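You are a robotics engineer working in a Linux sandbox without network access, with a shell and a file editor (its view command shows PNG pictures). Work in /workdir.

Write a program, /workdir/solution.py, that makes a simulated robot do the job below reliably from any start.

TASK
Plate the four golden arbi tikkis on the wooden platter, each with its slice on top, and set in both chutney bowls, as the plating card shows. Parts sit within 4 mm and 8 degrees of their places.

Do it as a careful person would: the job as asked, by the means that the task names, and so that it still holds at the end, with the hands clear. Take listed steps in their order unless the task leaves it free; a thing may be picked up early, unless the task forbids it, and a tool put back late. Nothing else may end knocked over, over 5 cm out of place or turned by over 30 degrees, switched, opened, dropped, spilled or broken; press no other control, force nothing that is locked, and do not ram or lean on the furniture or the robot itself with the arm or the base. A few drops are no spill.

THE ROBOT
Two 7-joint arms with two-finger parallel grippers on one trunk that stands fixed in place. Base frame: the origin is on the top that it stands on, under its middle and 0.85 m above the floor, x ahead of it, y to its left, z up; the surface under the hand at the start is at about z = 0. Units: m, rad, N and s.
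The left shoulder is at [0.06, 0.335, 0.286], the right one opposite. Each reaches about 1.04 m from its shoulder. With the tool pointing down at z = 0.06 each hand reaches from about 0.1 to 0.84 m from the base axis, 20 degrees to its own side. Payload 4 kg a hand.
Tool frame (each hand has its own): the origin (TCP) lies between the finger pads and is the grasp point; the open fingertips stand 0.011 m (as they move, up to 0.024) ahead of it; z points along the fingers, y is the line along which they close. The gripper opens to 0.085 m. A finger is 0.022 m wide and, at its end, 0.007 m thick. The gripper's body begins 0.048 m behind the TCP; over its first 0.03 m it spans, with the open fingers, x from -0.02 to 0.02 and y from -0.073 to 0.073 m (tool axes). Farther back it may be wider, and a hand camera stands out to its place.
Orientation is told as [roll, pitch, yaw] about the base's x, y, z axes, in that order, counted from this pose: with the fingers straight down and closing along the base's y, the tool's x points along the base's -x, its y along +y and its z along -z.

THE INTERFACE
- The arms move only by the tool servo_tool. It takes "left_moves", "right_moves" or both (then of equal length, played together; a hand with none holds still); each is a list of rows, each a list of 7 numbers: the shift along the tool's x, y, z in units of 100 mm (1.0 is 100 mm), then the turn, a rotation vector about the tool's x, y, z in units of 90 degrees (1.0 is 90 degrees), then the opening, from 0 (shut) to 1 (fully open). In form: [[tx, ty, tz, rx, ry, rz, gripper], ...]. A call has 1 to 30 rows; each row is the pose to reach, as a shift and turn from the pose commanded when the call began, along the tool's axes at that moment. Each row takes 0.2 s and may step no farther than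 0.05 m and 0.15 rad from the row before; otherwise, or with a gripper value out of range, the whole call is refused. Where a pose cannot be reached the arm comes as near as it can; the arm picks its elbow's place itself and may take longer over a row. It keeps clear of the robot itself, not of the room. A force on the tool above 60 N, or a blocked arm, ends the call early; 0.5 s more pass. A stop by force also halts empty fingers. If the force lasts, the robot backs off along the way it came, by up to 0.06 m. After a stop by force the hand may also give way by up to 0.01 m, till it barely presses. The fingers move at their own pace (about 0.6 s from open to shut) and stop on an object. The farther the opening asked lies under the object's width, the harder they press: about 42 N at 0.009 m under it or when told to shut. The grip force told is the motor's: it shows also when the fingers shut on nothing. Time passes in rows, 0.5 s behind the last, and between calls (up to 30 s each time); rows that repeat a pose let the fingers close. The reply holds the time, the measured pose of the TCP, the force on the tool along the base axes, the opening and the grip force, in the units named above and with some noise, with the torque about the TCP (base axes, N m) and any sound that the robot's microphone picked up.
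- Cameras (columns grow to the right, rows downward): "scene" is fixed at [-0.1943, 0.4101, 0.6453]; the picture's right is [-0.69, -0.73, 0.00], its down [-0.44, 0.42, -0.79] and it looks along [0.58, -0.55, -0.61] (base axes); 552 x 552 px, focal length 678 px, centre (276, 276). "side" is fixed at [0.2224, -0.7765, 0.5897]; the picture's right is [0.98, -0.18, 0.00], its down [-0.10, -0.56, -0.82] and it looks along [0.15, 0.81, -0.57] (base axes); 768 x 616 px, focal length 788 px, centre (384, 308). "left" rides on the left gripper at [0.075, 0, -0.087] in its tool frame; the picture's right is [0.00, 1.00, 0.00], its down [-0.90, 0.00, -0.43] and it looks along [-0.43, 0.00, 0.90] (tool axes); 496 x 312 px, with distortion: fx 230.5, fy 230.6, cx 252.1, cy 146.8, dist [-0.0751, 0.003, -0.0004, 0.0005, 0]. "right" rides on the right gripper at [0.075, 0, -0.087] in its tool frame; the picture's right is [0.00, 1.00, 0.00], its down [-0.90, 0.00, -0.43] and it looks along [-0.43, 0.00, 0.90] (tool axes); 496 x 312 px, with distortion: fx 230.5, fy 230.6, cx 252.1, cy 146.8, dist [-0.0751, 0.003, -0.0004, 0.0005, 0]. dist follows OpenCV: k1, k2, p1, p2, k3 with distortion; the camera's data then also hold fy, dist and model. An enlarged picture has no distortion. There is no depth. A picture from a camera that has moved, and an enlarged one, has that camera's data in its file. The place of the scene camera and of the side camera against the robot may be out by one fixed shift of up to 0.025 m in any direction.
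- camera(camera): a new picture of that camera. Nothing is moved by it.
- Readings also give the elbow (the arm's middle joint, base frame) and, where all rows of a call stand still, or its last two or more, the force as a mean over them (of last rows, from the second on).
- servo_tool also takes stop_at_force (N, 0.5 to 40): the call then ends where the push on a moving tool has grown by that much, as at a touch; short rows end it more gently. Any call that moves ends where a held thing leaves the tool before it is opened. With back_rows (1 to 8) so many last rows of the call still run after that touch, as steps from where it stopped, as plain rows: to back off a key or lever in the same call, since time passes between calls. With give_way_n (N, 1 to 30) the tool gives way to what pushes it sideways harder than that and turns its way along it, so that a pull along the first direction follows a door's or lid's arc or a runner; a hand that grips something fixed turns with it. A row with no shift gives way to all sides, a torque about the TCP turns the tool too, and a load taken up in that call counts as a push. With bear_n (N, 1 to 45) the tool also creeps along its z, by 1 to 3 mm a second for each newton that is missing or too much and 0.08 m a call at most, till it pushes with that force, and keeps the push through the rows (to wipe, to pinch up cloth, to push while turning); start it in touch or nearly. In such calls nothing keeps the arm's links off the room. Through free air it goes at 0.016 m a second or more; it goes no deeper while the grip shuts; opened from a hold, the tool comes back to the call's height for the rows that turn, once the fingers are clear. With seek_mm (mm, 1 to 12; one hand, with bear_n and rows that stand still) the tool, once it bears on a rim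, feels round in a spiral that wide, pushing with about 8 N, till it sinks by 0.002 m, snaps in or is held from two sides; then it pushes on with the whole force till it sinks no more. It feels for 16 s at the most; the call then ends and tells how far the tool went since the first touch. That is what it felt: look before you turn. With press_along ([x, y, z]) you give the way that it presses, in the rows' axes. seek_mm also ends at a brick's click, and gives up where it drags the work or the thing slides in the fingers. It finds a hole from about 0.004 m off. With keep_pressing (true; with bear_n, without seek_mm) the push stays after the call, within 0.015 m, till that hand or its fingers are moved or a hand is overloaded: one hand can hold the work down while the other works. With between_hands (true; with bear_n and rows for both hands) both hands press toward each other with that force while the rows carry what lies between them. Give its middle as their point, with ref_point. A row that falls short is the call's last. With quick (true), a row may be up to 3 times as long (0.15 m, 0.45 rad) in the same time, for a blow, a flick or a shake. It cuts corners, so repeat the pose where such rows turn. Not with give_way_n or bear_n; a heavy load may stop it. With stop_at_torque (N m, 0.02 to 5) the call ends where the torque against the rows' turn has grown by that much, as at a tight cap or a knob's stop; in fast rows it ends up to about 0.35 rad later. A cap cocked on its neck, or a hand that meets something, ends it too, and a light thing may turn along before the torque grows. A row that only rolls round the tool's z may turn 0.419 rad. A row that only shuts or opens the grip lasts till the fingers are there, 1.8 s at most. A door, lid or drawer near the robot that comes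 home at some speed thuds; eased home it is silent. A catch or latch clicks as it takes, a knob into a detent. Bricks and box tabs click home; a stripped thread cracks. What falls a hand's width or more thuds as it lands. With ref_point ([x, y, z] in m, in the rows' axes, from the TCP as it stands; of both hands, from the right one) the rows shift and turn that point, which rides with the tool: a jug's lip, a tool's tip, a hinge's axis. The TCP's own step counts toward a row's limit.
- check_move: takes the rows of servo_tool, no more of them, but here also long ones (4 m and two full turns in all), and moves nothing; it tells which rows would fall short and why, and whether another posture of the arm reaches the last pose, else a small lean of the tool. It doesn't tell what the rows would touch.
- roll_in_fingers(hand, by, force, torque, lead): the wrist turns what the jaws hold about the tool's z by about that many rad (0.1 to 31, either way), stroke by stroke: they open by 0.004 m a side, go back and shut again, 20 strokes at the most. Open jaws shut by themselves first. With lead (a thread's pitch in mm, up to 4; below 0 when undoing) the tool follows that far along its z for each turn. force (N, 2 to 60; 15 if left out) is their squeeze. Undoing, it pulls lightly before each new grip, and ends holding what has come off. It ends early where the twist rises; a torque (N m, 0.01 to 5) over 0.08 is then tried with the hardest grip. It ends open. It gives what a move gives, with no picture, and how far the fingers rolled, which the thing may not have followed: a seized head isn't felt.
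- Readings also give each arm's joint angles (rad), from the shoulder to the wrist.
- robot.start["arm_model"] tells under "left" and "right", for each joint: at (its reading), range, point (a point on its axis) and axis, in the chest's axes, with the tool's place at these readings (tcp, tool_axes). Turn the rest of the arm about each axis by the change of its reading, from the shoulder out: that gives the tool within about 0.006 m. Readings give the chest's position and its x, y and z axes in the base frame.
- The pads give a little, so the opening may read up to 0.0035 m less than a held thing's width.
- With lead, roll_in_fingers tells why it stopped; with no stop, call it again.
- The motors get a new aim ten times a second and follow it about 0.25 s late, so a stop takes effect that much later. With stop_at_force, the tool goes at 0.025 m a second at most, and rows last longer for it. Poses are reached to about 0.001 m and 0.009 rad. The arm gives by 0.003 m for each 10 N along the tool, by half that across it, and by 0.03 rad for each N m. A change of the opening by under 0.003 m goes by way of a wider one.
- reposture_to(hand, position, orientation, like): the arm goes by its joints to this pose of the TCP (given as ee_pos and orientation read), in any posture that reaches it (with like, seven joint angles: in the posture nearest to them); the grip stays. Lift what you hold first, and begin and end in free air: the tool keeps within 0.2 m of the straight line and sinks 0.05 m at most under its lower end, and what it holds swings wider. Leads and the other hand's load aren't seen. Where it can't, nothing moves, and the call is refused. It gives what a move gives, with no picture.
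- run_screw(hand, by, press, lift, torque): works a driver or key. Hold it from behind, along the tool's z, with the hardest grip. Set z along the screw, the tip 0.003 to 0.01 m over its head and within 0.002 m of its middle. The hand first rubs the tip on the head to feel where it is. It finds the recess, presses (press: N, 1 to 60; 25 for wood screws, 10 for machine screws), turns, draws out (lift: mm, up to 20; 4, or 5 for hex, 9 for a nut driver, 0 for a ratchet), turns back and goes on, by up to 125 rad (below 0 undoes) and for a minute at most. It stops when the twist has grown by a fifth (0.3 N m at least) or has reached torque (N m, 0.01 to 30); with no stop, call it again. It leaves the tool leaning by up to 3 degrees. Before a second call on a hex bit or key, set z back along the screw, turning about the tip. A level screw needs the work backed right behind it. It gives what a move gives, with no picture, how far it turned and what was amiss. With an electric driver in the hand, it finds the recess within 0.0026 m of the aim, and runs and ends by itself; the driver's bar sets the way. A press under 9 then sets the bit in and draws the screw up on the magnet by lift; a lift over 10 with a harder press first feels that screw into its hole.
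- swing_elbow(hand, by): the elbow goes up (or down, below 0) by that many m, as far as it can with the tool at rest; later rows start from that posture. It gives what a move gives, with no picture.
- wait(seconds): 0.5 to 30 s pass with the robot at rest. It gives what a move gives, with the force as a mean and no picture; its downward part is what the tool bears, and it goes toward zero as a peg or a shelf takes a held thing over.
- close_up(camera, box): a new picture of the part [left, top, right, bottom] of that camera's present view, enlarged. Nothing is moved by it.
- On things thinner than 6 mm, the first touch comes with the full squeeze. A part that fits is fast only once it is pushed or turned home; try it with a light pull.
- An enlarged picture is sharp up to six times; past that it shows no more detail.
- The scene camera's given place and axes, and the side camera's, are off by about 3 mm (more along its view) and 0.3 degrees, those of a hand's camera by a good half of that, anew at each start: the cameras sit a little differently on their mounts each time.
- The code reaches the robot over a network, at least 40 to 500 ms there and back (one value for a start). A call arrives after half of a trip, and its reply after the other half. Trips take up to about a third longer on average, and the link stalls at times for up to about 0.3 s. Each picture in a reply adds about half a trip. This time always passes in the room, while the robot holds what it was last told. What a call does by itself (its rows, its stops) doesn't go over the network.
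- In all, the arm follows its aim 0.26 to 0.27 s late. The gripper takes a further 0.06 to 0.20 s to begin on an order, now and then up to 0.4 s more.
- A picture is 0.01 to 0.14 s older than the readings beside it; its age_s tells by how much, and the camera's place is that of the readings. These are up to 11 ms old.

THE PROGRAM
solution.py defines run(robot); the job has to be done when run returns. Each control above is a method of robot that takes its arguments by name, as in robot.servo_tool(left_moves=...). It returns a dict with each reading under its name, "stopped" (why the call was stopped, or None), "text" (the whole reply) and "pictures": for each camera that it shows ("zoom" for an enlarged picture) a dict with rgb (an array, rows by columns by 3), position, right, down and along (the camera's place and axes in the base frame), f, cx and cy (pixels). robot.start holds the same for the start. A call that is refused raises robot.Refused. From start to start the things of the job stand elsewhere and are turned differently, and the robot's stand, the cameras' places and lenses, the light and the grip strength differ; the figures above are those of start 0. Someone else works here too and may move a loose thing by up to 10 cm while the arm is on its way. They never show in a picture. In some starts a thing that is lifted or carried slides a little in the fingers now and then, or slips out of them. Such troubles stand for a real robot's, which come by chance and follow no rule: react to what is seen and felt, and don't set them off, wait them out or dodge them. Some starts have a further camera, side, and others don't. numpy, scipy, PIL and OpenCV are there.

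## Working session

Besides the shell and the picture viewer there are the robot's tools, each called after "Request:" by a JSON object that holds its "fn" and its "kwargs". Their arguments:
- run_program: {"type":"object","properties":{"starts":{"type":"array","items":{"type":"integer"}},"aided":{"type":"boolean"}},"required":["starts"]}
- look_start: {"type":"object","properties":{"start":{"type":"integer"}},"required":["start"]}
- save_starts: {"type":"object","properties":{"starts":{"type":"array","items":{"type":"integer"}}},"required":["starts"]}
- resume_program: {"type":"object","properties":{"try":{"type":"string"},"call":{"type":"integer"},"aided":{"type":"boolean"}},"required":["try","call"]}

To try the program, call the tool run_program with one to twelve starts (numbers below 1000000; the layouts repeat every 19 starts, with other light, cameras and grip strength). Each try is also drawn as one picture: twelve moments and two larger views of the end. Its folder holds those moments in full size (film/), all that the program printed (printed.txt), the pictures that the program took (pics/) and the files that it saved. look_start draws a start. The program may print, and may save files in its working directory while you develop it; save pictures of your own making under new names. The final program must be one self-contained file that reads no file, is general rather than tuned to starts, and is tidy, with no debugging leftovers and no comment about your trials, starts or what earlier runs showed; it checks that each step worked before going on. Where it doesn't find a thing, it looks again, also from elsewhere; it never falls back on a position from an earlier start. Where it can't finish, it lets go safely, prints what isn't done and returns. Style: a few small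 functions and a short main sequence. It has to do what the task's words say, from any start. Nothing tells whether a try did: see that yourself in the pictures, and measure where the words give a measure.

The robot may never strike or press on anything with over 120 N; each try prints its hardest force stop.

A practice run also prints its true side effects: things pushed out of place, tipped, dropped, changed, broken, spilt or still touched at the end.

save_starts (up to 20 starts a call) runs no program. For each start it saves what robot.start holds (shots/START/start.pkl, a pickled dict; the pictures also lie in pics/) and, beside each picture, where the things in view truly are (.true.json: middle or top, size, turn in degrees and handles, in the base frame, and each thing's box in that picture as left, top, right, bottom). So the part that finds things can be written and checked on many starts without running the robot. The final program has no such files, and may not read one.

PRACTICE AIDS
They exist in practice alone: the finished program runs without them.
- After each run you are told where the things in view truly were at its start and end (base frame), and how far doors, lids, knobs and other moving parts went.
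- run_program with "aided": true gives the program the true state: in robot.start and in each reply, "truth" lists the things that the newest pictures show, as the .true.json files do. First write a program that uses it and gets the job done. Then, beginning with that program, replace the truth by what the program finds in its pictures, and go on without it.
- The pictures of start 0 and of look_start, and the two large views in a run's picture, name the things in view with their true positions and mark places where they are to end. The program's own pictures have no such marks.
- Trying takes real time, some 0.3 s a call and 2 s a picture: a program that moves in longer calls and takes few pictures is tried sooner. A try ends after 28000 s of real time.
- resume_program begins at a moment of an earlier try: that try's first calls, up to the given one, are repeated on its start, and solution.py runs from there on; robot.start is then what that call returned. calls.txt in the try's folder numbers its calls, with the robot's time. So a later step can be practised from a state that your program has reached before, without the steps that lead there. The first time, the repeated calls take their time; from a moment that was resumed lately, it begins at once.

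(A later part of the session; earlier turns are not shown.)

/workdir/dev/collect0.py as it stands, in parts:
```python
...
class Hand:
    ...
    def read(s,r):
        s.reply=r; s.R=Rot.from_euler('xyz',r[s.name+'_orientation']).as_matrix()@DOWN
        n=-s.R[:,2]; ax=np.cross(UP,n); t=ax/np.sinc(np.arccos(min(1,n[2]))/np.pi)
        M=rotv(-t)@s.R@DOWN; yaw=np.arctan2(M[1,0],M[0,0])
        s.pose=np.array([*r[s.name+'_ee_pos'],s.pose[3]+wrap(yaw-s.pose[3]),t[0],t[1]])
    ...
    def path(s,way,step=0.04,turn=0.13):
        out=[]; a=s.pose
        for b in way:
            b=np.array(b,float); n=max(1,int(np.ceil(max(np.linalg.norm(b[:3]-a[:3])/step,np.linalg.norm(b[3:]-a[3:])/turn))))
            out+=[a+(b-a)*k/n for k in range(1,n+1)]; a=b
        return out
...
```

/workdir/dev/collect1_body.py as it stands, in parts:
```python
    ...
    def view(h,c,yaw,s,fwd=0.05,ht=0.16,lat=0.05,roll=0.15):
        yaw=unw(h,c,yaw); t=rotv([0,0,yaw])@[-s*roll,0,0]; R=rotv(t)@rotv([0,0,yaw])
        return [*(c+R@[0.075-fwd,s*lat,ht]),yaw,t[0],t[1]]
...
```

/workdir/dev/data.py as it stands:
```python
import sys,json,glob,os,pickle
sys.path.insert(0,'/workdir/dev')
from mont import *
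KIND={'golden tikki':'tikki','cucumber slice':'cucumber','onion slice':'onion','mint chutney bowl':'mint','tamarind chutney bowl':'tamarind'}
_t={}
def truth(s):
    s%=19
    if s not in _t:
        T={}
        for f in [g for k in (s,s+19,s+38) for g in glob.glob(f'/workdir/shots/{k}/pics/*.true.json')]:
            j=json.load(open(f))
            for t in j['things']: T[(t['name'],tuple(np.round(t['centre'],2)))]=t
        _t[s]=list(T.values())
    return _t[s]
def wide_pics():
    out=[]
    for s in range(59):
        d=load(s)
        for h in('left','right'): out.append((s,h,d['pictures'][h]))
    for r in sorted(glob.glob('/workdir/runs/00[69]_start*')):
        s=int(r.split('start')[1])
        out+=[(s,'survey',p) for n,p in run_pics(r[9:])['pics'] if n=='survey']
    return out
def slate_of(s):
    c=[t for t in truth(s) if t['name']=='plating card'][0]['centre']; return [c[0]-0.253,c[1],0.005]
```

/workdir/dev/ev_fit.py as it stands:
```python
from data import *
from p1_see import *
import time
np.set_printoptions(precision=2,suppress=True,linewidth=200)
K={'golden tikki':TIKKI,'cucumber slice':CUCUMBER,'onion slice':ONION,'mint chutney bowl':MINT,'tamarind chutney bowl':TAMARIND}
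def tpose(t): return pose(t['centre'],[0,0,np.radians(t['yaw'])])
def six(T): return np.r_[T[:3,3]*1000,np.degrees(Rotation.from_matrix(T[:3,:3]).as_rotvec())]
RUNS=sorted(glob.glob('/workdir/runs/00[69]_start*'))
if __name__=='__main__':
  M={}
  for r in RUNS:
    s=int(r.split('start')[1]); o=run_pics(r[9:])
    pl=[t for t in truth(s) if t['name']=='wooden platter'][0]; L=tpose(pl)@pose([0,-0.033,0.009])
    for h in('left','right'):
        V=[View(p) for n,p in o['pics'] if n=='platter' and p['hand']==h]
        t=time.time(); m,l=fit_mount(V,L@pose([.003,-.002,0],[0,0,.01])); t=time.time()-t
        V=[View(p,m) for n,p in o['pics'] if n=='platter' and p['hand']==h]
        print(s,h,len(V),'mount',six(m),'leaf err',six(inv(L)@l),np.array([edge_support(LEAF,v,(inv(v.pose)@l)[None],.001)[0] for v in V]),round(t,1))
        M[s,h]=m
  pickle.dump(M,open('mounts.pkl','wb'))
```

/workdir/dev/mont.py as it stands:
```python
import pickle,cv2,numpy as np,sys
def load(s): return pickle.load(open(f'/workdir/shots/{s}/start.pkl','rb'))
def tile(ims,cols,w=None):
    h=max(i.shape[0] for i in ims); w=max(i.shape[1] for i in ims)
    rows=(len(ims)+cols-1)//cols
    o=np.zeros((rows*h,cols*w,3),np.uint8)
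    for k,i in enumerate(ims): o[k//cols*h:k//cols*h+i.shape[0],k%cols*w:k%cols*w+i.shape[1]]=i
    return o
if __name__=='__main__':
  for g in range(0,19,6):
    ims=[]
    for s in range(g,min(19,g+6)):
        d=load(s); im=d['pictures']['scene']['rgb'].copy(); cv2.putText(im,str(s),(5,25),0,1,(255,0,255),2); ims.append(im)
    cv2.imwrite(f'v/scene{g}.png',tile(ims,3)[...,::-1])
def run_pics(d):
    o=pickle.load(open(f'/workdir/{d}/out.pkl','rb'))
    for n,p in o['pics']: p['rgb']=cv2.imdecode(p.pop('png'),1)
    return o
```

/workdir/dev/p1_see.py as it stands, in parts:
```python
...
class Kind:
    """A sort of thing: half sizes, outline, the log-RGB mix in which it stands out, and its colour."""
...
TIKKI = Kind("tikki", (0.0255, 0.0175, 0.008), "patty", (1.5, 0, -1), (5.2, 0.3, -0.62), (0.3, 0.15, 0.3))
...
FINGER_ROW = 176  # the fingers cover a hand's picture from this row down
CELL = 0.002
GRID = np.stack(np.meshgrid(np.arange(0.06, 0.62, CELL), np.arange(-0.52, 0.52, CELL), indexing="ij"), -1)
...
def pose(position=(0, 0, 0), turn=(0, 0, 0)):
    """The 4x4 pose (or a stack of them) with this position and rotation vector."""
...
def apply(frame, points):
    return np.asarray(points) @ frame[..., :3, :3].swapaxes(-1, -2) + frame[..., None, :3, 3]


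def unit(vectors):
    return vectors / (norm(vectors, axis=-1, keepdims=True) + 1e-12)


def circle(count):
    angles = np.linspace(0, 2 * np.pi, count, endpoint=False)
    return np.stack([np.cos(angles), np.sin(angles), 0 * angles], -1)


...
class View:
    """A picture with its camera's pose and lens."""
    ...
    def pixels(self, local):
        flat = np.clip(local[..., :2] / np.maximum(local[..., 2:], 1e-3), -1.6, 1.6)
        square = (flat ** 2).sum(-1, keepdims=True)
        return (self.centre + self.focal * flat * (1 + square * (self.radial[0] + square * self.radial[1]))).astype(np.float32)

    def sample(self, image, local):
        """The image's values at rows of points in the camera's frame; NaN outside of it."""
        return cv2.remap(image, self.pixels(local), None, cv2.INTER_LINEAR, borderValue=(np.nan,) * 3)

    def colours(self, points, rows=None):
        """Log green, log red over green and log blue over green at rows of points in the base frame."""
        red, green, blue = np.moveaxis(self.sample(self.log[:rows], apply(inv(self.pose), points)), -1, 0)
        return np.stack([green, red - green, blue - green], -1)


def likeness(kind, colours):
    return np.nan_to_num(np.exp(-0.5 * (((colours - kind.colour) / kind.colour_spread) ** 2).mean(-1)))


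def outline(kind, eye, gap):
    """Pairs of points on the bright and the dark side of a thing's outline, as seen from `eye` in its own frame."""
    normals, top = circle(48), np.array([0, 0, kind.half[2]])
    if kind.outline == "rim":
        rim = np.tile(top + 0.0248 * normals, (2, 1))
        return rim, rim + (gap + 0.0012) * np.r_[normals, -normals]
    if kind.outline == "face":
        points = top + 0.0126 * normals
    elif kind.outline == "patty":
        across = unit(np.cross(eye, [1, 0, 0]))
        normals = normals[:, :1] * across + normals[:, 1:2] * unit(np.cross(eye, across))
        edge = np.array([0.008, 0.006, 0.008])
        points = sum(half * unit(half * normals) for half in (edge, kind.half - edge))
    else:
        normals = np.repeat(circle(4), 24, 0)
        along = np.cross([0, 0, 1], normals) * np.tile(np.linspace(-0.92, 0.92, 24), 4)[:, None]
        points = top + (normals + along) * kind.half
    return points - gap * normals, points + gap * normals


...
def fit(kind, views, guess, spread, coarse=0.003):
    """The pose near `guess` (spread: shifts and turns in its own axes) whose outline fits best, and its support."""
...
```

```bash
cd /workdir/dev; cat >> p1_see.py <<'EOF'


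# ---------------------------------------------------------------- finding things

def top_view(view, height, rows=None):
    """The picture's colours laid onto GRID at this height."""
    return view.colours(np.dstack([GRID, np.full(GRID.shape[:2], height)]), rows)


def spots(kind, colours):
    """For each cell of a top view, how much it looks like the middle of such a part: right colour, edge all round."""
    def ring(radius):
        return np.array([np.roll(colours, np.rint(way[:2] * radius / CELL).astype(int), (0, 1)) for way in circle(12)])

    inside, outside = ring(0.6 * kind.half[1]), ring(kind.half[0] + 0.005)
    edge = np.nan_to_num(np.minimum(norm((inside - outside) * np.float32([0.6, 1, 1]), axis=-1) / 0.3, 1), nan=0.4)
    return cv2.GaussianBlur(likeness(kind, inside).mean(0) * edge.mean(0) ** 2, None, 1)


def peaks(scores, least):
    """The places of a score map's separate peaks, best first."""
    scores, found = scores.copy(), []
    while scores.max() > least:
        found.append(GRID[np.unravel_index(scores.argmax(), scores.shape)])
        scores[norm(GRID - found[-1], axis=-1) < 0.027] = 0
    return found
EOF
cat > ev_det.py <<'EOF'
from ev_fit import *
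from collections import defaultdict
R=defaultdict(list); FP=defaultdict(list)
for s,h,p in wide_pics():
    v=View(p); c=top_view(v,0.024,FINGER_ROW); sl=slate_of(s); T=truth(s)
    zone=(GRID[...,0]<sl[0]+0.175)&(np.abs(GRID[...,1]-sl[1])<0.37)&~((GRID[...,0]>sl[0]+0.15)&(np.abs(GRID[...,1]-sl[1])<0.21))
    ok=~np.isnan(c[...,0]); ii=np.nonzero(ok.any(1))[0]
    for n,k in K.items():
        sc=spots(k,c)*zone; tr=[t for t in T if t['name']==n]
        for t in tr:
            m=norm(GRID-t['centre'][:2],axis=-1)
            if ok[m<k.half[0]+0.008].all(): R[n].append((round(float(sc[m<0.02].max()),2),s,h,t['tilt'],round(t['centre'][2],3)))
        for q in peaks(sc,0.15):
            if all(norm(q-t['centre'][:2])>0.025 for t in tr):
                near=min(T,key=lambda t:norm(q-t['centre'][:2])); FP[n].append((round(float(sc[norm(GRID-q,axis=-1)<1e-4][0]),2),s,h,near['name'][:12],(q-sl[:2]).round(2).tolist()))
for n in K:
    a=sorted(R[n]); print(n,len(a),'median',a[len(a)//2][0],'\n  low',a[:6],'\n  FP',len(FP[n]),sorted(FP[n],reverse=True)[:7])
EOF
time python3 ev_det.py
```

```text
golden tikki 410 median 0.86 
  low [(0.32, 46, 'left', 0, 0.022), (0.38, 4, 'left', 0, 0.022), (0.38, 19, 'right', 0, 0.022), (0.39, 14, 'survey', 0, 0.022), (0.4, 39, 'left', 0, 0.022), (0.4, 39, 'left', 0, 0.022)] 
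  FP 5786 [(0.84, 46, 'left', 'coriander po', [0.03, 0.31]), (0.81, 12, 'left', 'cucumber sli', [0.02, 0.32]), (0.8, 2, 'survey', 'coriander po', [0.03, 0.31]), (0.79, 4, 'left', 'coriander po', [0.03, 0.31]), (0.78, 42, 'left', 'coriander po', [0.03, 0.31]), (0.78, 39, 'left', 'coriander po', [0.03, 0.31]), (0.78, 2, 'survey', 'coriander po', [0.02, 0.31])]
cucumber slice 48 median 0.84 
  low [(0.65, 28, 'right', 0, 0.016), (0.72, 18, 'survey', 0, 0.016), (0.74, 9, 'survey', 0, 0.016), (0.75, 18, 'right', 0, 0.016), (0.76, 1, 'left', 0, 0.006), (0.76, 2, 'survey', 0, 0.016)] 
  FP 1951 [(0.57, 46, 'left', 'golden tikki', [-0.08, -0.27]), (0.48, 4, 'left', 'golden tikki', [0.03, -0.07]), (0.47, 51, 'left', 'golden tikki', [0.09, -0.11]), (0.46, 46, 'left', 'golden tikki', [0.09, 0.15]), (0.45, 4, 'left', 'golden tikki', [0.08, -0.12]), (0.43, 40, 'right', 'golden tikki', [0.1, -0.18]), (0.43, 10, 'survey', 'onion slice', [0.1, 0.19])]
onion slice 160 median 0.91 
  low [(0.15, 16, 'right', 31, 0.012), (0.21, 54, 'right', 31, 0.012), (0.24, 0, 'survey', 38, 0.013), (0.27, 19, 'right', 38, 0.013), (0.33, 10, 'survey', 0, 0.016), (0.33, 10, 'survey', 28, 0.011)] 
  FP 409 [(0.92, 7, 'survey', 'onion slice', [0.14, 0.27]), (0.29, 15, 'survey', 'burnt tikki', [0.1, -0.05]), (0.28, 15, 'right', 'golden tikki', [0.06, 0.1]), (0.27, 40, 'right', 'burnt tikki', [0.1, -0.05]), (0.27, 15, 'right', 'golden tikki', [0.11, 0.11]), (0.26, 51, 'right', 'golden tikki', [0.06, 0.1]), (0.26, 48, 'right', 'golden tikki', [0.06, 0.11])]
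mint chutney bowl 26 median 0.88 
  low [(0.81, 34, 'left', 0, 0.025), (0.82, 7, 'right', 0, 0.025), (0.82, 10, 'left', 0, 0.025), (0.82, 14, 'survey', 0, 0.025), (0.82, 58, 'left', 0, 0.025), (0.85, 10, 'survey', 0, 0.025)] 
  FP 166 [(0.44, 34, 'left', 'slate board', [-0.02, 0.03]), (0.41, 46, 'left', 'tamarind chu', [-0.08, -0.1]), (0.4, 58, 'left', 'wooden platt', [-0.08, -0.1]), (0.39, 39, 'left', 'wooden platt', [-0.08, -0.1]), (0.37, 4, 'left', 'mint chutney', [-0.09, -0.12]), (0.36, 10, 'left', 'cucumber sli', [-0.08, 0.1]), (0.36, 0, 'survey', 'tamarind chu', [-0.11, -0.11])]
tamarind chutney bowl 12 median 0.77 
  low [(0.32, 14, 'survey', 28, 0.023), (0.48, 15, 'survey', 17, 0.02), (0.58, 2, 'survey', 0, 0.025), (0.69, 10, 'survey', 0, 0.025), (0.72, 18, 'survey', 0, 0.025), (0.74, 14, 'survey', 28, 0.023)] 
  FP 3116 [(0.57, 46, 'right', 'burnt tikki', [0.09, -0.05]), (0.54, 55, 'left', 'burnt tikki', [0.09, -0.05]), (0.53, 24, 'left', 'burnt tikki', [0.09, -0.05]), (0.52, 29, 'right', 'burnt tikki', [0.09, -0.05]), (0.52, 20, 'right', 'burnt tikki', [0.09, -0.05]), (0.52, 7, 'survey', 'burnt tikki', [0.09, -0.04]), (0.51, 31, 'right', 'burnt tikki', [0.09, -0.05])]
real	8m1.194s
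user	5m1.285s
sys	2m59.824s
```

```bash
cd /workdir/dev; python3 - <<'EOF'
s=open('p1_see.py').read()
a=s.index('def spots'); b=s.index('def peaks')
s=s[:a]+'''def spots(kind, colours):
    """For each cell of a top view, how much it looks like the middle of such a part: right colour, edge all round."""
    def shifted(image, way):
        return np.roll(image, np.rint(way[:2] / CELL).astype(int), (0, 1))

    like, inner, outer = likeness(kind, colours), 0.6 * kind.half[1], kind.half[1] + 0.007
    steps = [norm((shifted(colours, inner * way) - shifted(colours, outer * way)) * np.float32([2, 3, 3]), axis=-1)
             for way in circle(12)]
    edge = np.nan_to_num(np.minimum(steps, 1), nan=0.4).mean(0)
    return cv2.GaussianBlur(np.mean([shifted(like, inner * way) for way in circle(12)], 0) * edge ** 2, None, 1)


'''+s[b:]
s=s.replace("np.exp(-0.5 * (((colours - kind.colour) / kind.colour_spread) ** 2).mean(-1))","np.exp(-0.5 * (((colours - np.float32(kind.colour)) / np.float32(kind.colour_spread)) ** 2).sum(-1))")
open('p1_see.py','w').write(s)
EOF
cat > ev_col.py <<'EOF'
from ev_fit import *
from collections import defaultdict
R=defaultdict(list)
for s,h,p in wide_pics():
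    v=View(p)
    for t in truth(s):
        k=K.get(t['name']) or (TIKKI if t['name'] in('burnt tikki','coriander powder cup','dry mango powder cup') else None)
        if k is None or t['tilt']>5: continue
        P=np.array(t['centre'])+[0,0,k.half[2]*(0.4 if k.outline=='rim' else 1)]+circle(12)*0.6*k.half[1]
        c=v.colours(P[None],FINGER_ROW)[0]
        if not np.isnan(c).any(): R[t['name']]+=list(c)
for r in RUNS:
    s=int(r.split('start')[1])
    for n,p in run_pics(r[9:])['pics']:
        if n=='look' and p['part']['tilt']<5:
            t=p['part']; k=K[t['name']]
            P=np.array(t['centre'])+[0,0,k.half[2]*(0.4 if k.outline=='rim' else 1)]+circle(12)*0.6*k.half[1]
            c=View(p).colours(P[None])[0]
            if not np.isnan(c).any(): R['look '+t['name']]+=list(c)
for n,v in sorted(R.items()):
    v=np.array(v); print(f'{n[:22]:22s}',len(v),'med',np.median(v,0),'sd',v.std(0),'lo',np.percentile(v,3,0),'hi',np.percentile(v,97,0))
EOF
python3 ev_col.py
```

```text
burnt tikki            1584 med [ 4.56  0.12 -0.09] sd [0.26 0.05 0.05] lo [ 4.15  0.03 -0.19] hi [ 5.15  0.21 -0.  ]
coriander powder cup   552 med [ 4.88  0.3  -0.8 ] sd [0.18 0.04 0.14] lo [ 4.49  0.23 -1.16] hi [ 5.13  0.37 -0.65]
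cucumber slice         756 med [ 5.5  -0.06 -0.36] sd [0.14 0.06 0.1 ] lo [ 5.21 -0.14 -0.49] hi [ 5.57  0.02 -0.13]
dry mango powder cup   96 med [ 5.06  0.26 -0.47] sd [0.1  0.04 0.06] lo [ 4.86  0.2  -0.54] hi [ 5.22  0.32 -0.36]
golden tikki           5172 med [ 5.25  0.27 -0.53] sd [0.18 0.13 0.19] lo [ 4.88  0.02 -0.94] hi [ 5.55  0.49 -0.19]
look cucumber slice    540 med [ 5.48 -0.08 -0.38] sd [0.1  0.04 0.13] lo [ 5.22 -0.13 -0.55] hi [ 5.57  0.   -0.05]
look golden tikki      792 med [ 5.16  0.3  -0.44] sd [0.21 0.12 0.2 ] lo [ 4.74  0.02 -0.84] hi [ 5.53  0.49 -0.1 ]
look mint chutney bowl 276 med [ 4.96 -0.27 -0.54] sd [0.17 0.06 0.11] lo [ 4.7  -0.38 -0.73] hi [ 5.27 -0.16 -0.35]
look onion slice       468 med [5.34 0.16 0.06] sd [0.31 0.17 0.09] lo [ 4.56  0.   -0.02] hi [5.57 0.6  0.3 ]
look tamarind chutney  180 med [ 4.28  0.59 -0.15] sd [0.26 0.17 0.09] lo [ 3.77  0.32 -0.35] hi [ 4.73  0.93 -0.03]
mint chutney bowl      492 med [ 5.   -0.3  -0.65] sd [0.15 0.06 0.11] lo [ 4.69 -0.4  -0.82] hi [ 5.27 -0.17 -0.41]
onion slice            1812 med [5.25 0.23 0.11] sd [0.17 0.07 0.04] lo [4.93 0.06 0.  ] hi [5.49 0.33 0.16]
tamarind chutney bowl  96 med [ 4.3   0.64 -0.16] sd [0.28 0.17 0.05] lo [ 3.89  0.24 -0.27] hi [ 4.86  0.81 -0.1 ]
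```

```bash
cd /workdir/dev; python3 - <<'EOF'
s=open('p1_see.py').read()
a=s.index('TIKKI = '); b=s.index('LEAF = ')
s=s[:a]+'''TIKKI = Kind("tikki", (0.0255, 0.0175, 0.008), "patty", (1.5, 0, -1), (5.27, 0.27, -0.53), (0.35, 0.24, 0.35))
CUCUMBER = Kind("cucumber slice", (0.014, 0.014, 0.0055), "face", (0, 0.5, 0.5), (5.5, -0.1, -0.36), (0.3, 0.09, 0.22))
ONION = Kind("onion slice", (0.014, 0.014, 0.0055), "face", (0, 0.5, 0.5), (5.1, 0.3, 0.14), (0.6, 0.25, 0.12))
MINT = Kind("mint bowl", (0.026, 0.026, 0.015), "rim", (0, 0, 1), (5.0, -0.3, -0.62), (0.35, 0.13, 0.25))
TAMARIND = Kind("tamarind bowl", (0.026, 0.026, 0.015), "rim", (0, 0, 1), (4.3, 0.66, -0.15), (0.55, 0.28, 0.14))
'''+s[b:]
open('p1_see.py','w').write(s)
s=open('ev_det.py').read()
s=s.replace("peaks(sc,0.15)","peaks(sc,0.25)")
open('ev_det.py','w').write(s)
EOF
export MALLOC_TRIM_THRESHOLD_=1000000000 MALLOC_MMAP_THRESHOLD_=1000000000; time python3 ev_det.py
```

```text
golden tikki 410 median 0.69 
  low [(0.23, 46, 'left', 0, 0.022), (0.29, 4, 'left', 0, 0.022), (0.31, 18, 'left', 16, 0.013), (0.31, 18, 'survey', 16, 0.013), (0.32, 39, 'left', 0, 0.022), (0.33, 14, 'survey', 0, 0.022)] 
  FP 406 [(0.46, 19, 'right', 'tamarind chu', [-0.05, -0.11]), (0.46, 10, 'survey', 'mint chutney', [-0.05, -0.11]), (0.44, 18, 'right', 'mint chutney', [-0.05, -0.11]), (0.44, 15, 'survey', 'cucumber sli', [-0.05, 0.09]), (0.44, 14, 'survey', 'mint chutney', [-0.05, -0.11]), (0.44, 10, 'survey', 'mint chutney', [-0.05, -0.11]), (0.43, 39, 'left', 'mint chutney', [-0.05, -0.11])]
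cucumber slice 48 median 0.76 
  low [(0.38, 10, 'survey', 0, 0.016), (0.42, 4, 'left', 0, 0.016), (0.45, 10, 'survey', 0, 0.016), (0.46, 10, 'left', 0, 0.016), (0.46, 10, 'survey', 0, 0.016), (0.47, 39, 'left', 0, 0.006)] 
  FP 1 [(0.35, 26, 'left', 'mint chutney', [-0.01, -0.19])]
onion slice 160 median 0.81 
  low [(0.13, 16, 'right', 31, 0.012), (0.16, 10, 'survey', 0, 0.016), (0.18, 54, 'right', 31, 0.012), (0.19, 7, 'survey', 0, 0.016), (0.22, 0, 'survey', 38, 0.013), (0.25, 10, 'survey', 28, 0.011)] 
  FP 1 [(0.87, 7, 'survey', 'onion slice', [0.14, 0.27])]
mint chutney bowl 26 median 0.79 
  low [(0.65, 10, 'survey', 0, 0.025), (0.66, 10, 'left', 0, 0.025), (0.68, 34, 'left', 0, 0.025), (0.7, 14, 'survey', 0, 0.025), (0.72, 15, 'survey', 0, 0.025), (0.72, 39, 'left', 0, 0.025)] 
  FP 13 [(0.36, 34, 'left', 'slate board', [-0.01, 0.03]), (0.35, 58, 'left', 'wooden platt', [-0.08, -0.1]), (0.32, 46, 'left', 'tamarind chu', [-0.08, -0.1]), (0.3, 39, 'left', 'wooden platt', [-0.08, -0.1]), (0.3, 9, 'survey', 'wooden platt', [-0.11, -0.1]), (0.3, 0, 'survey', 'tamarind chu', [-0.11, -0.11]), (0.29, 9, 'survey', 'wooden platt', [-0.08, -0.1])]
tamarind chutney bowl 12 median 0.72 
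  low [(0.1, 14, 'survey', 28, 0.023), (0.26, 15, 'survey', 17, 0.02), (0.5, 18, 'survey', 0, 0.025), (0.55, 15, 'survey', 17, 0.02), (0.57, 9, 'survey', 21, 0.021), (0.6, 2, 'survey', 0, 0.025)] 
  FP 35 [(0.34, 46, 'left', 'curled dried', [0.11, -0.27]), (0.32, 25, 'left', 'curled dried', [0.12, -0.27]), (0.31, 18, 'right', 'golden tikki', [0.12, -0.29]), (0.3, 56, 'right', 'golden tikki', [0.12, -0.29]), (0.3, 39, 'right', 'curled dried', [0.12, -0.3]), (0.3, 12, 'left', 'curled dried', [0.12, -0.27]), (0.29, 32, 'right', 'curled dried', [0.12, -0.3])]
real	1m37.595s
user	1m36.658s
sys	0m1.427s
```

```bash
cd /workdir/dev; python3 - <<'EOF'
s=open('p1_see.py').read()
s=s.replace('''        red, green, blue = np.moveaxis(self.sample(self.log[:rows], apply(inv(self.pose), points)), -1, 0)
''','''        image = cv2.GaussianBlur(self.log[:rows], None, 0.003 * self.focal[0])
        red, green, blue = np.moveaxis(self.sample(image, apply(inv(self.pose), points)), -1, 0)
''')
s+='''

def triangulate(kind, views, near):
    """The point where the views agree on the middle of a part's top, within a few centimetres of `near`."""
    matrix, vector = 0.002 * np.eye(3), 0.002 * near
    for view in views:
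        scores = spots(kind, top_view(view, near[2])) * (norm(GRID - near[:2], axis=-1) < 0.03)
        way = unit(np.r_[GRID[np.unravel_index(scores.argmax(), scores.shape)], near[2]] - view.pose[:3, 3])
        across = np.eye(3) - np.outer(way, way)
        matrix, vector = matrix + across, vector + across @ view.pose[:3, 3]
    return np.linalg.solve(matrix, vector)


def measure(kind, views, near):
    """A part's pose from close views of the place `near`, and how well its outline fits."""
    middle = triangulate(kind, views, near) - [0, 0, 0.005]
    turns = [(0, 0, yaw) for yaw in (0, 1.05, 2.1)] if kind is TIKKI else [(0, 0, 0), *(0.4 * circle(4))]
    fits = [fit(kind, views, pose(middle, turn), (0.003, 0.003, 0.004, 0.2, 0.2, 0.4 * (kind is TIKKI))) for turn in turns]
    return max(fits, key=lambda found: found[1])
'''
open('p1_see.py','w').write(s)
EOF
cat > ev_part.py <<'EOF'
from ev_fit import *
M=pickle.load(open('mounts.pkl','rb')); rng=np.random.default_rng(1); ims=[]
def draw(p,v,k,T,col=(0,255,255)):
    im=p['rgb'].copy(); f=inv(v.pose)@T
    for u in v.pixels(apply(f,outline(k,inv(f)[:3,3],0)[0])): cv2.circle(im,tuple(int(x*8) for x in u),8,col,-1,cv2.LINE_AA,3)
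    return im
if __name__=='__main__':
  for r in RUNS:
    s=int(r.split('start')[1]); o=run_pics(r[9:]); L=[p for n,p in o['pics'] if n=='look']
    for i in range(0,len(L),3):
        t=L[i]['part']; k=K[t['name']]; V=[View(p,M[s,p['hand']]) for p in L[i:i+2]]
        near=np.r_[np.array(t['centre'][:2])+rng.normal(0,.005,2),0.024]
        t0=time.time(); T,q=measure(k,V,near); t0=time.time()-t0
        e=(T[:3,3]-t['centre'])*1e3; tilt=np.degrees(np.arccos(T[2,2])); dy=(np.degrees(np.arctan2(T[1,0],T[0,0]))-t['yaw']+90)%180-90
        bad=norm(e)>2.2 or abs(tilt-t['tilt'])>5 or (k is TIKKI and abs(dy)>3)
        print(s,L[i]['hand'][0],k.name[:5],e.round(1),'tilt',round(tilt),t['tilt'],'yaw',round(dy,1) if k is TIKKI else '','q',round(float(q),2),'BAD' if bad else '')
        if bad: ims+=[draw(p,v,k,T)[:,70:426] for p,v in zip(L[i:i+2],V)]
  print(t0)
  if ims: cv2.imwrite('../v/a.png',tile(ims[:24],6)[...,::-1])
EOF
export MALLOC_TRIM_THRESHOLD_=1000000000 MALLOC_MMAP_THRESHOLD_=1000000000; time python3 ev_part.py
```

```text
0 l tikki [-0.1 -1.2  0.7] tilt 4 0 yaw 0.3 q 0.74 
0 l tikki [ 0.3 -1.1  0.5] tilt 12 20 yaw -3.5 q 0.76 BAD
0 l mint  [ 19.2  -7.6 -65.1] tilt 15 0 yaw  q 0.11 BAD
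0 l tamar [ 0.3 -1.4 -0.4] tilt 1 0 yaw  q 0.67 
0 r tikki [ 0.3 -0.3  0.5] tilt 8 0 yaw 0.1 q 0.72 BAD
0 r tikki [ 0.2 -0.1  0.1] tilt 4 0 yaw 0.9 q 0.73 
0 r cucum [ 0.3  0.3 -0.2] tilt 6 0 yaw  q 0.78 BAD
0 r onion [-0.4 -0.2 -1.5] tilt 39 38 yaw  q 0.73 
0 r cucum [ 0.3  0.  -0.7] tilt 7 0 yaw  q 0.78 BAD
0 r onion [ 0.3  0.1 -1.9] tilt 4 0 yaw  q 0.8 
2 l tikki [ 1.4 -0.5  2.6] tilt 24 0 yaw -5.0 q 0.74 BAD
2 l tikki [ 0.8 -0.7  0.8] tilt 6 0 yaw 1.0 q 0.73 BAD
2 l tikki [ 0.7 -0.9  1.6] tilt 4 0 yaw -0.5 q 0.74 
2 l mint  [ 1.2 -0.6 -0. ] tilt 2 0 yaw  q 0.63 
2 l tamar [ 1.  -0.9  0. ] tilt 2 0 yaw  q 0.65 
2 r tikki [ 0.1 -0.3  2.9] tilt 10 0 yaw 0.0 q 0.73 BAD
2 r cucum [-0.6 -0.4  2.9] tilt 2 0 yaw  q 0.79 BAD
2 r onion [ 0.1 -0.   0.3] tilt 9 0 yaw  q 0.79 BAD
2 r cucum [0.2 0.1 1.6] tilt 7 0 yaw  q 0.78 BAD
2 r onion [-0.  -0.1  1. ] tilt 6 0 yaw  q 0.78 BAD
10 l tikki [-0.1 -0.6  1.7] tilt 13 0 yaw -0.1 q 0.73 BAD
10 l onion [-0.9  0.3  0.4] tilt 28 28 yaw  q 0.75 
10 l onion [-0.1 -0.2 -0.6] tilt 7 0 yaw  q 0.78 BAD
10 l tamar [-0.8 -0.7 -0.4] tilt 2 0 yaw  q 0.72 
10 r tikki [ 0.6 -0.1  1.8] tilt 5 0 yaw 0.3 q 0.83 
10 r tikki [ 0.9 -0.1  2.1] tilt 5 0 yaw -0.4 q 0.74 BAD
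10 r cucum [0.7 0.  0.9] tilt 4 0 yaw  q 0.78 
10 r cucum [ 1.  -0.2  0.1] tilt 5 0 yaw  q 0.78 BAD
10 r mint  [ 0.9 -0.1  1.1] tilt 2 0 yaw  q 0.67 
14 l tikki [ 1.3 -1.3  1.9] tilt 12 0 yaw 0.2 q 0.72 BAD
14 l onion [ 0.8 -0.9 -1.5] tilt 5 0 yaw  q 0.78 BAD
14 l onion [ 0.8 -1.  -1.1] tilt 7 0 yaw  q 0.78 BAD
14 l mint  [ 1.1 -1.1 -0.6] tilt 2 0 yaw  q 0.57 
14 l tamar [-0.1 -0.2 -0.6] tilt 27 28 yaw  q 0.66 
14 r tikki [ 0.4 -0.1  2.6] tilt 11 0 yaw 0.9 q 0.71 BAD
14 r cucum [-0.8  0.4  0.1] tilt 3 0 yaw  q 0.78 
14 r cucum [0.3 0.1 0.4] tilt 5 0 yaw  q 0.76 BAD
15 l tikki [ 1.  -0.2  0.3] tilt 2 0 yaw 0.1 q 0.72 
15 l onion [ 0.7  0.1 -0.4] tilt 26 25 yaw  q 0.77 
15 l onion [ 0.9  0.  -1.3] tilt 6 0 yaw  q 0.79 BAD
15 l mint  [ 1.3 -0.3 -0.2] tilt 2 0 yaw  q 0.65 
15 l tamar [ 0.4 -0.1 -0.6] tilt 16 17 yaw  q 0.7 
15 r tikki [0.3 0.3 0.6] tilt 6 0 yaw -0.1 q 0.71 BAD
15 r tikki [0.3 0.4 1.6] tilt 6 0 yaw -0.3 q 0.73 BAD
15 r cucum [-0.5  0.4 -0.5] tilt 3 0 yaw  q 0.78 
15 r cucum [ 0.3  0.4 -0.6] tilt 5 0 yaw  q 0.77 BAD
18 l tikki [-0.3 -0.  -0.1] tilt 1 0 yaw 0.1 q 0.74 
18 l tikki [-0.4 -0.7 -0.3] tilt 13 16 yaw 1.2 q 0.79 
18 l onion [-0.4  0.  -1.3] tilt 3 0 yaw  q 0.8 
18 l onion [-0.1  0.1 -1.4] tilt 6 0 yaw  q 0.8 BAD
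18 l mint  [-0.2 -0.  -0.1] tilt 1 0 yaw  q 0.7 
18 l tamar [-0.2 -0.2 -0.8] tilt 1 0 yaw  q 0.79 
18 r tikki [ 0.  -0.5  1.5] tilt 8 0 yaw -0.1 q 0.73 BAD
18 r tikki [-0.5 -0.3  1.4] tilt 32 39 yaw 0.1 q 0.76 BAD
18 r cucum [-0.5 -0.3  1.3] tilt 3 0 yaw  q 0.79 
18 r cucum [-0.9 -1.3  3.6] tilt 2 0 yaw  q 0.79 BAD
7 l tikki [ 0.9 -0.1  0.2] tilt 6 0 yaw -0.3 q 0.83 BAD
7 l onion [ 1.5 -0.1 -1.3] tilt 7 0 yaw  q 0.79 BAD
7 l onion [ 0.9 -0.1 -1.7] tilt 4 0 yaw  q 0.76 
7 l tamar [ 0.9 -0.3 -0.3] tilt 1 0 yaw  q 0.73 
7 r tikki [-0.4 -0.2  0.4] tilt 4 0 yaw 0.5 q 0.84 
7 r tikki [-0.4 -0.4  1. ] tilt 4 0 yaw -0.1 q 0.84 
7 r cucum [-0.4  0.1 -0.3] tilt 4 0 yaw  q 0.78 
7 r cucum [ 0.1 -0.  -0.1] tilt 7 0 yaw  q 0.77 BAD
7 r mint  [-0.1 -0.1  0.1] tilt 1 0 yaw  q 0.69 
9 l tikki [-0.2  0.2  0.6] tilt 2 0 yaw 0.4 q 0.73 
9 l onion [-0.1  0.4 -1.3] tilt 7 0 yaw  q 0.79 BAD
9 l onion [-0.4  0.4 -0.9] tilt 6 0 yaw  q 0.8 BAD
9 l mint  [-0.1  0.7 -0.7] tilt 2 0 yaw  q 0.67 
9 l tamar [-0.3  0.5  1.1] tilt 20 21 yaw  q 0.77 
9 r tikki [ 0.2 -0.5  1.5] tilt 3 0 yaw 0.8 q 0.73 
9 r cucum [ 4.8  3.7 -5.9] tilt 39 0 yaw  q 0.46 BAD
9 r cucum [0.7 0.1 0.2] tilt 8 0 yaw  q 0.78 BAD
1.1664865016937256
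real	1m32.018s
user	1m31.815s
sys	0m0.644s
```

```bash
cd /workdir/dev; cat > ev_shape.py <<'EOF'
from ev_part import *
import p1_see
from collections import defaultdict
S=defaultdict(list); ims=[]
for r in RUNS:
    s=int(r.split('start')[1]); o=run_pics(r[9:]); L=[p for n,p in o['pics'] if n=='look']
    for i in range(0,len(L),3):
        t=L[i]['part']; k=K[t['name']]; V=[View(p,M[s,p['hand']]) for p in L[i:i+3]]
        if t['tilt']>1: continue
        T,q=fit(k,V,tpose(t),(0.001,0.001,0.001,0,0,0.01),0.002)
        if q<0.5: continue
        gs=np.arange(-30,31)*1e-4
        for p,v in zip(L[i:i+3],V):
            f=inv(v.pose)@T; eye=inv(f)[:3,3]; im=cv2.GaussianBlur(v.log@np.float32(k.contrast),None,0.8)
            if k.outline=='rim':
                pr=np.array([v.sample(im,apply(f[None],[0,0,.015]+(0.0248+g)*circle(48)))[0] for g in gs]); e=gs[np.nan_to_num(pr).argmax(0)]
            else:
                pr=np.array([v.sample(im,apply(f[None],outline(k,eye,g)[1]))[0] for g in gs]); d=np.nan_to_num(-np.gradient(pr,axis=0)); 
                if k.outline=='face': d[np.abs(gs)>0.0013]=0
                e=gs[d.argmax(0)]
            S[k.name].append((e*1e3,eye,(T[:3,3]-t['centre'])*1e3,p['hand'],s))
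        if k is TIKKI and len(ims)<18: ims+=[cv2.resize(draw(p,v,k,T,(0,0,255))[40:272,132:364],None,fx=1.4,fy=1.4) for p,v in zip(L[i:i+3],V)]
for n,v in S.items(): print(n,len(v),'median',np.median([a[0] for a in v]).round(2),'sd of view means',np.std([np.median(a[0]) for a in v]).round(2),'offset',np.mean([a[2] for a in v],0)); 
E=np.array([a[0] for a in S['tikki']]); print(np.median(E,0)); print(E.std(0))
cv2.imwrite('../v/a.png',tile(ims,6)[...,::-1])
EOF
export MALLOC_TRIM_THRESHOLD_=1000000000 MALLOC_MMAP_THRESHOLD_=1000000000; time python3 ev_shape.py
```

```text
tikki 66 median -0.1 sd of view means 0.3 offset [ 0.3  -0.19  0.69]
mint bowl 24 median 0.1 sd of view means 0.62 offset [ 0.26 -0.27  0.13]
tamarind bowl 15 median 0.0 sd of view means 0.07 offset [ 0.17 -0.47 -0.06]
cucumber slice 45 median 0.1 sd of view means 0.4 offset [-0.22 -0.05  0.69]
onion slice 39 median 0.1 sd of view means 0.56 offset [-0.07 -0.27 -0.09]
[-0.4  -0.25 -0.4  -0.2   0.   -0.25 -0.5  -0.45 -0.2   0.   -0.2  -0.3  -0.2   0.25  0.6   0.5   0.1   0.   -0.4  -0.4  -0.3  -0.35 -0.05  0.   -0.1  -0.4  -0.4  -0.3  -0.05  0.05  0.3   0.5   0.3
 -0.1  -0.4  -0.3  -0.15 -0.1  -0.1  -0.2  -0.05  0.3   0.4   0.2  -0.1  -0.3  -0.4  -0.7 ]
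[0.85 0.8  0.99 0.83 0.78 1.22 1.29 1.2  0.96 0.78 0.81 0.84 0.93 0.95 0.88 0.84 0.74 1.18 1.19 1.14 0.59 0.83 0.99 0.58 0.52 0.74 0.36 0.62 0.58 0.48 0.48 0.3  0.36 0.42 0.5  0.53 0.55 0.47 0.58
 0.56 0.48 0.41 0.44 0.53 0.6  0.47 0.92 1.19]
real	0m23.735s
user	0m23.666s
sys	0m0.216s
```

View /workdir/v/a.png

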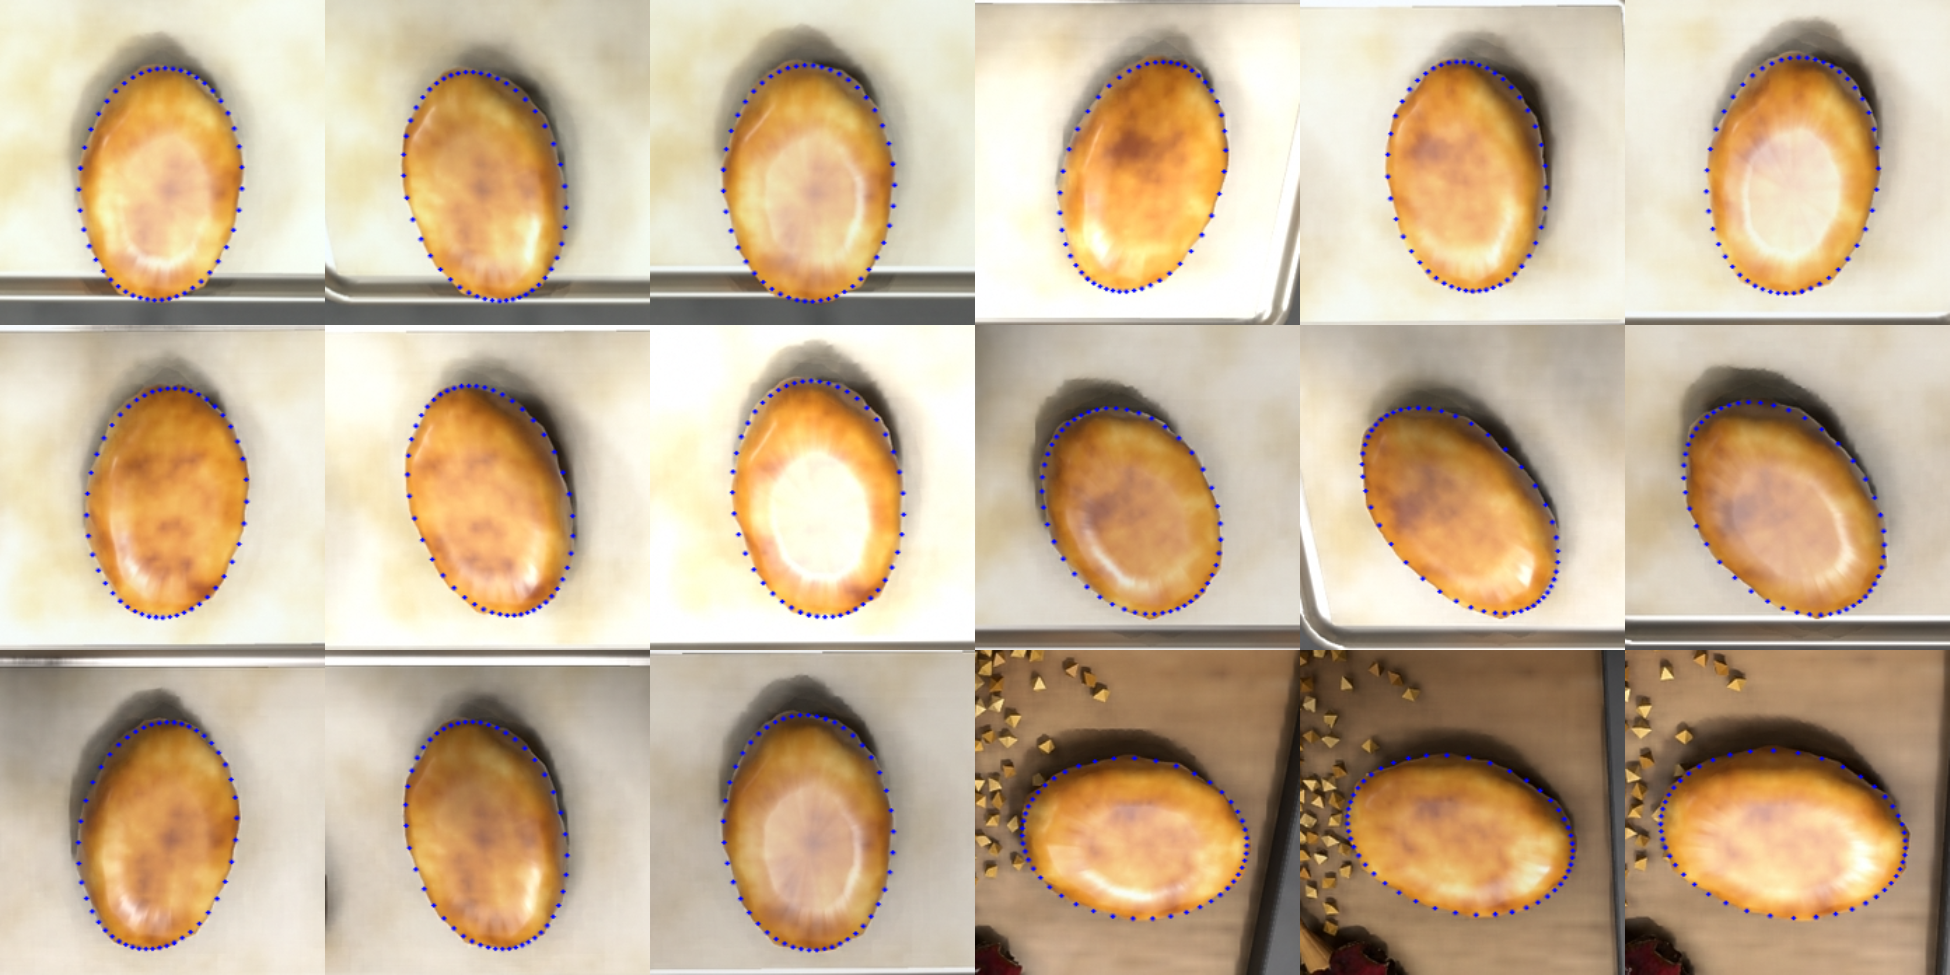

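```bash
cd /workdir/dev; cat > ev_tune.py <<'EOF'
from ev_part import *
import p1_see,inspect
src=inspect.getsource(outline)
D=[]
for r in RUNS:
    s=int(r.split('start')[1]); o=run_pics(r[9:]); L=[p for n,p in o['pics'] if n=='look']
    for i in range(0,len(L),3):
        t=L[i]['part']; k=K[t['name']]; V=[View(p,M[s,p['hand']]) for p in L[i:i+2]]
        if k.outline=='rim' or (s==9 and i==len(L)-6): continue
        D.append((s,t,k,V))
def trial(what,a,b):
    exec(src.replace(a,b),p1_see.__dict__); F=[];Tl=[]
    for s,t,k,V in D:
        if k.outline!=what: continue
        T0,q0=fit(k,V,tpose(t),(0.002,0.002,0.003,0,0,0.05))
        T,q=fit(k,V,tpose(t),(0.002,0.002,0.003,0.3,0.3,0.05))
        tl=np.degrees(np.arccos(T[2,2]))
        (Tl if t['tilt']>1 else F).append((tl,t['tilt'],q-q0,q0,(T0[2,3]-t['centre'][2])*1e3))
    F=np.array(F); print(b,'flat tilt mean/max',F[:,0].mean().round(1),F[:,0].max().round(1),'gain max',F[:,2].max().round(3),'q',F[:,3].mean().round(4),'dz',F[:,4].mean().round(2),'| tilted',[(round(x[0]),x[1],round(float(x[2]),3)) for x in Tl])
for r in('0.0124','0.0128','0.0130'): trial('face','0.0126',r)
for e in('0.008, 0.006, 0.008','0.008, 0.006, 0.0065','0.004, 0.004, 0.006','0.011, 0.009, 0.008','0.012, 0.008, 0.010'): trial('patty','0.008, 0.006, 0.008',e)
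EOF
export MALLOC_TRIM_THRESHOLD_=1000000000 MALLOC_MMAP_THRESHOLD_=1000000000; time python3 ev_tune.py
```

```text
0.0124 flat tilt mean/max 5.5 9.5 gain max 0.015 q 0.7709 dz 0.51 | tilted [(38, 38, 0.262), (27, 28, 0.168), (25, 25, 0.184)]
0.0128 flat tilt mean/max 4.2 7.7 gain max 0.005 q 0.7835 dz -0.46 | tilted [(40, 38, 0.275), (29, 28, 0.223), (27, 25, 0.159)]
0.0130 flat tilt mean/max 4.4 8.7 gain max 0.007 q 0.7818 dz -0.89 | tilted [(41, 38, 0.283), (30, 28, 0.261), (28, 25, 0.161)]
0.008, 0.006, 0.008 flat tilt mean/max 6.8 19.6 gain max 0.011 q 0.7456 dz 0.78 | tilted [(14, 20, 0.008), (13, 16, 0.059), (32, 39, 0.095)]
0.008, 0.006, 0.0065 flat tilt mean/max 4.8 15.1 gain max 0.007 q 0.7477 dz 1.2 | tilted [(10, 20, 0.006), (12, 16, 0.053), (25, 39, 0.087)]
0.004, 0.004, 0.006 flat tilt mean/max 5.8 15.4 gain max 0.008 q 0.7445 dz 0.75 | tilted [(13, 20, 0.007), (13, 16, 0.066), (29, 39, 0.098)]
0.011, 0.009, 0.008 flat tilt mean/max 4.9 15.7 gain max 0.009 q 0.7466 dz 1.1 | tilted [(11, 20, 0.006), (12, 16, 0.056), (26, 39, 0.089)]
0.012, 0.008, 0.010 flat tilt mean/max 7.5 17.9 gain max 0.01 q 0.7438 dz 0.59 | tilted [(17, 20, 0.01), (16, 16, 0.06), (41, 39, 0.095)]
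real	1m27.288s
user	1m26.443s
sys	0m0.:00s
```

```bash
cd /workdir; ls -la runs/007_start1 | head -20; head -c 1500 runs/007_start1/printed.txt; python3 - <<'EOF'
import sys; sys.path.insert(0,'dev')
from mont import *
o=run_pics('runs/007_start1')
print([n for n,p in o['pics']])
p=[p for n,p in o['pics'] if n=='held'][0]; print({k:(v if k not in('rgb','truth') else '') for k,v in p.items()})
EOF
```

```text
total 5980
drwxr-xr-x  4 agent agent    4096 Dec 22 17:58 .
drwxr-xr-x 17 agent agent    4096 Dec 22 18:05 ..
-rw-r--r--  1 agent agent    1643 Jan  1  1970 calls.txt
drwxr-xr-x  2 agent agent    4096 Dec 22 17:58 film
-rw-r--r--  1 agent agent 1295015 Jan  1  1970 film.png
-rw-r--r--  1 agent agent 4786056 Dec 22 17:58 out.pkl
drwxr-xr-x  2 agent agent    4096 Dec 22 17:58 pics
-rw-r--r--  1 agent agent    6376 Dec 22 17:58 printed.txt
-rw-r--r--  1 agent agent    5687 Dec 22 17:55 solution.py
short left [0.353 0.095 0.3   0.003 0.004 0.003] [0.35 0.1  0.3  0.   0.   0.  ] chest axes: [[1.0, 0.0, 0.0], [0.0, 1.0, 0.0], [0.0, 0.0, 1.0]]
above [ 0.3174 -0.2538  0.0661 -0.003  -0.     -0.004 ] 0.0664 0.0 [-0.4, 0.1, -0.3] 14.1
at [ 0.3206 -0.2536  0.0463  0.005  -0.002   0.005 ] 0.0664 0.0 [0.8, 0.3, 0.0] 16.0
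shut [ 0.3206 -0.2538  0.0468  0.005  -0.002   0.005 ] 0.0515 19.0 [-0.3, -0.4, 0.2] 17.7
up [ 0.3205 -0.2572  0.1072 -0.003  -0.002  -0.004 ] 0.0515 19.4 [0.2, 0.2, -0.5] 19.1
   truth mint chutney bowl [0.32, -0.257, 0.086] -91.0 1
over [ 0.3056 -0.0175  0.0744  0.005   0.002   0.002 ] 0.0515 18.8 [-0.2, 0.2, -0.4] 21.9
   truth mint chutney bowl [0.305, -0.017, 0.053] -90.0 0
stopped stopped in row 10 (left hand): the force on the tool changed by as much as was asked; the commanded pose now lies on the row's line, as far along as the tool got
down [ 0.3052 -0.0213  0.0569 -0.004   0.002   0.002 ] 0.0515 19.3 [-1.0, 1.6, -0.1] 25.3
   z of part 0.03648
open [ 0.3052 -0.0213  0.0569 -0.004   0.002   0.002 ] 0.0645 0.1 [0.1, 0.3, -0.3] 26.7
   truth mint chutney bowl [0.305, -0.021, 0.035] -91.0 0
short left [ 0.211 -0.286  0.121 -0.002 -0.    -0.005] [ 0.205 -0.3    0.065  0.     0.     0.   ] chest axes: [[1.0, 0.0, 0.0], [0.0, 1.0, 0.0], [0.0, 0.0, 1.0]]
above [ 0.2106 -0.2859  0.1206 -0.002  -0.     -0.005 ] 0.0663 0.1 [-0.2, 0.2, -0.3] 32.1
short left [ 0.211 -0.285  0.119 -0.002 -0.    -0.005] [ 0.205 -0.3    0.045  0.     0.     0.   ] chest axes: [[1.0, ['held', 'held', 'heldfull', 'placed', 'held', 'held', 'heldfull', 'placed', 'held', 'held', 'heldfull', 'placed', 'held', 'held', 'heldfull', 'placed', 'held', 'held', 'heldfull', 'placed', 'held', 'held', 'heldfull', 'placed']
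{'position': array([ 0.2461, -0.2562,  0.1937]), 'right': array([ 0.0046,  1.    , -0.0017]), 'down': array([ 0.901 , -0.0035,  0.4339]), 'along': array([ 0.4339, -0.0036, -0.901 ]), 'f': 655.7, 'cx': 248.8, 'cy': 66.7, 'age_s': 0.092, 'hand': 'left', 'tcp': array([ 0.3205, -0.2572,  0.1072]), 'R': array([[-0.9999875 ,  0.00300799,  0.00399396],
       [ 0.00299997,  0.99999348, -0.00201199],
       [-0.00399999, -0.00199998, -0.99999   ]]), 'truth': '', 'joints': [0.995, 1.007, -0.414, 0.942, 0.368, 1.251, 1.801], 'rgb': ''}
```

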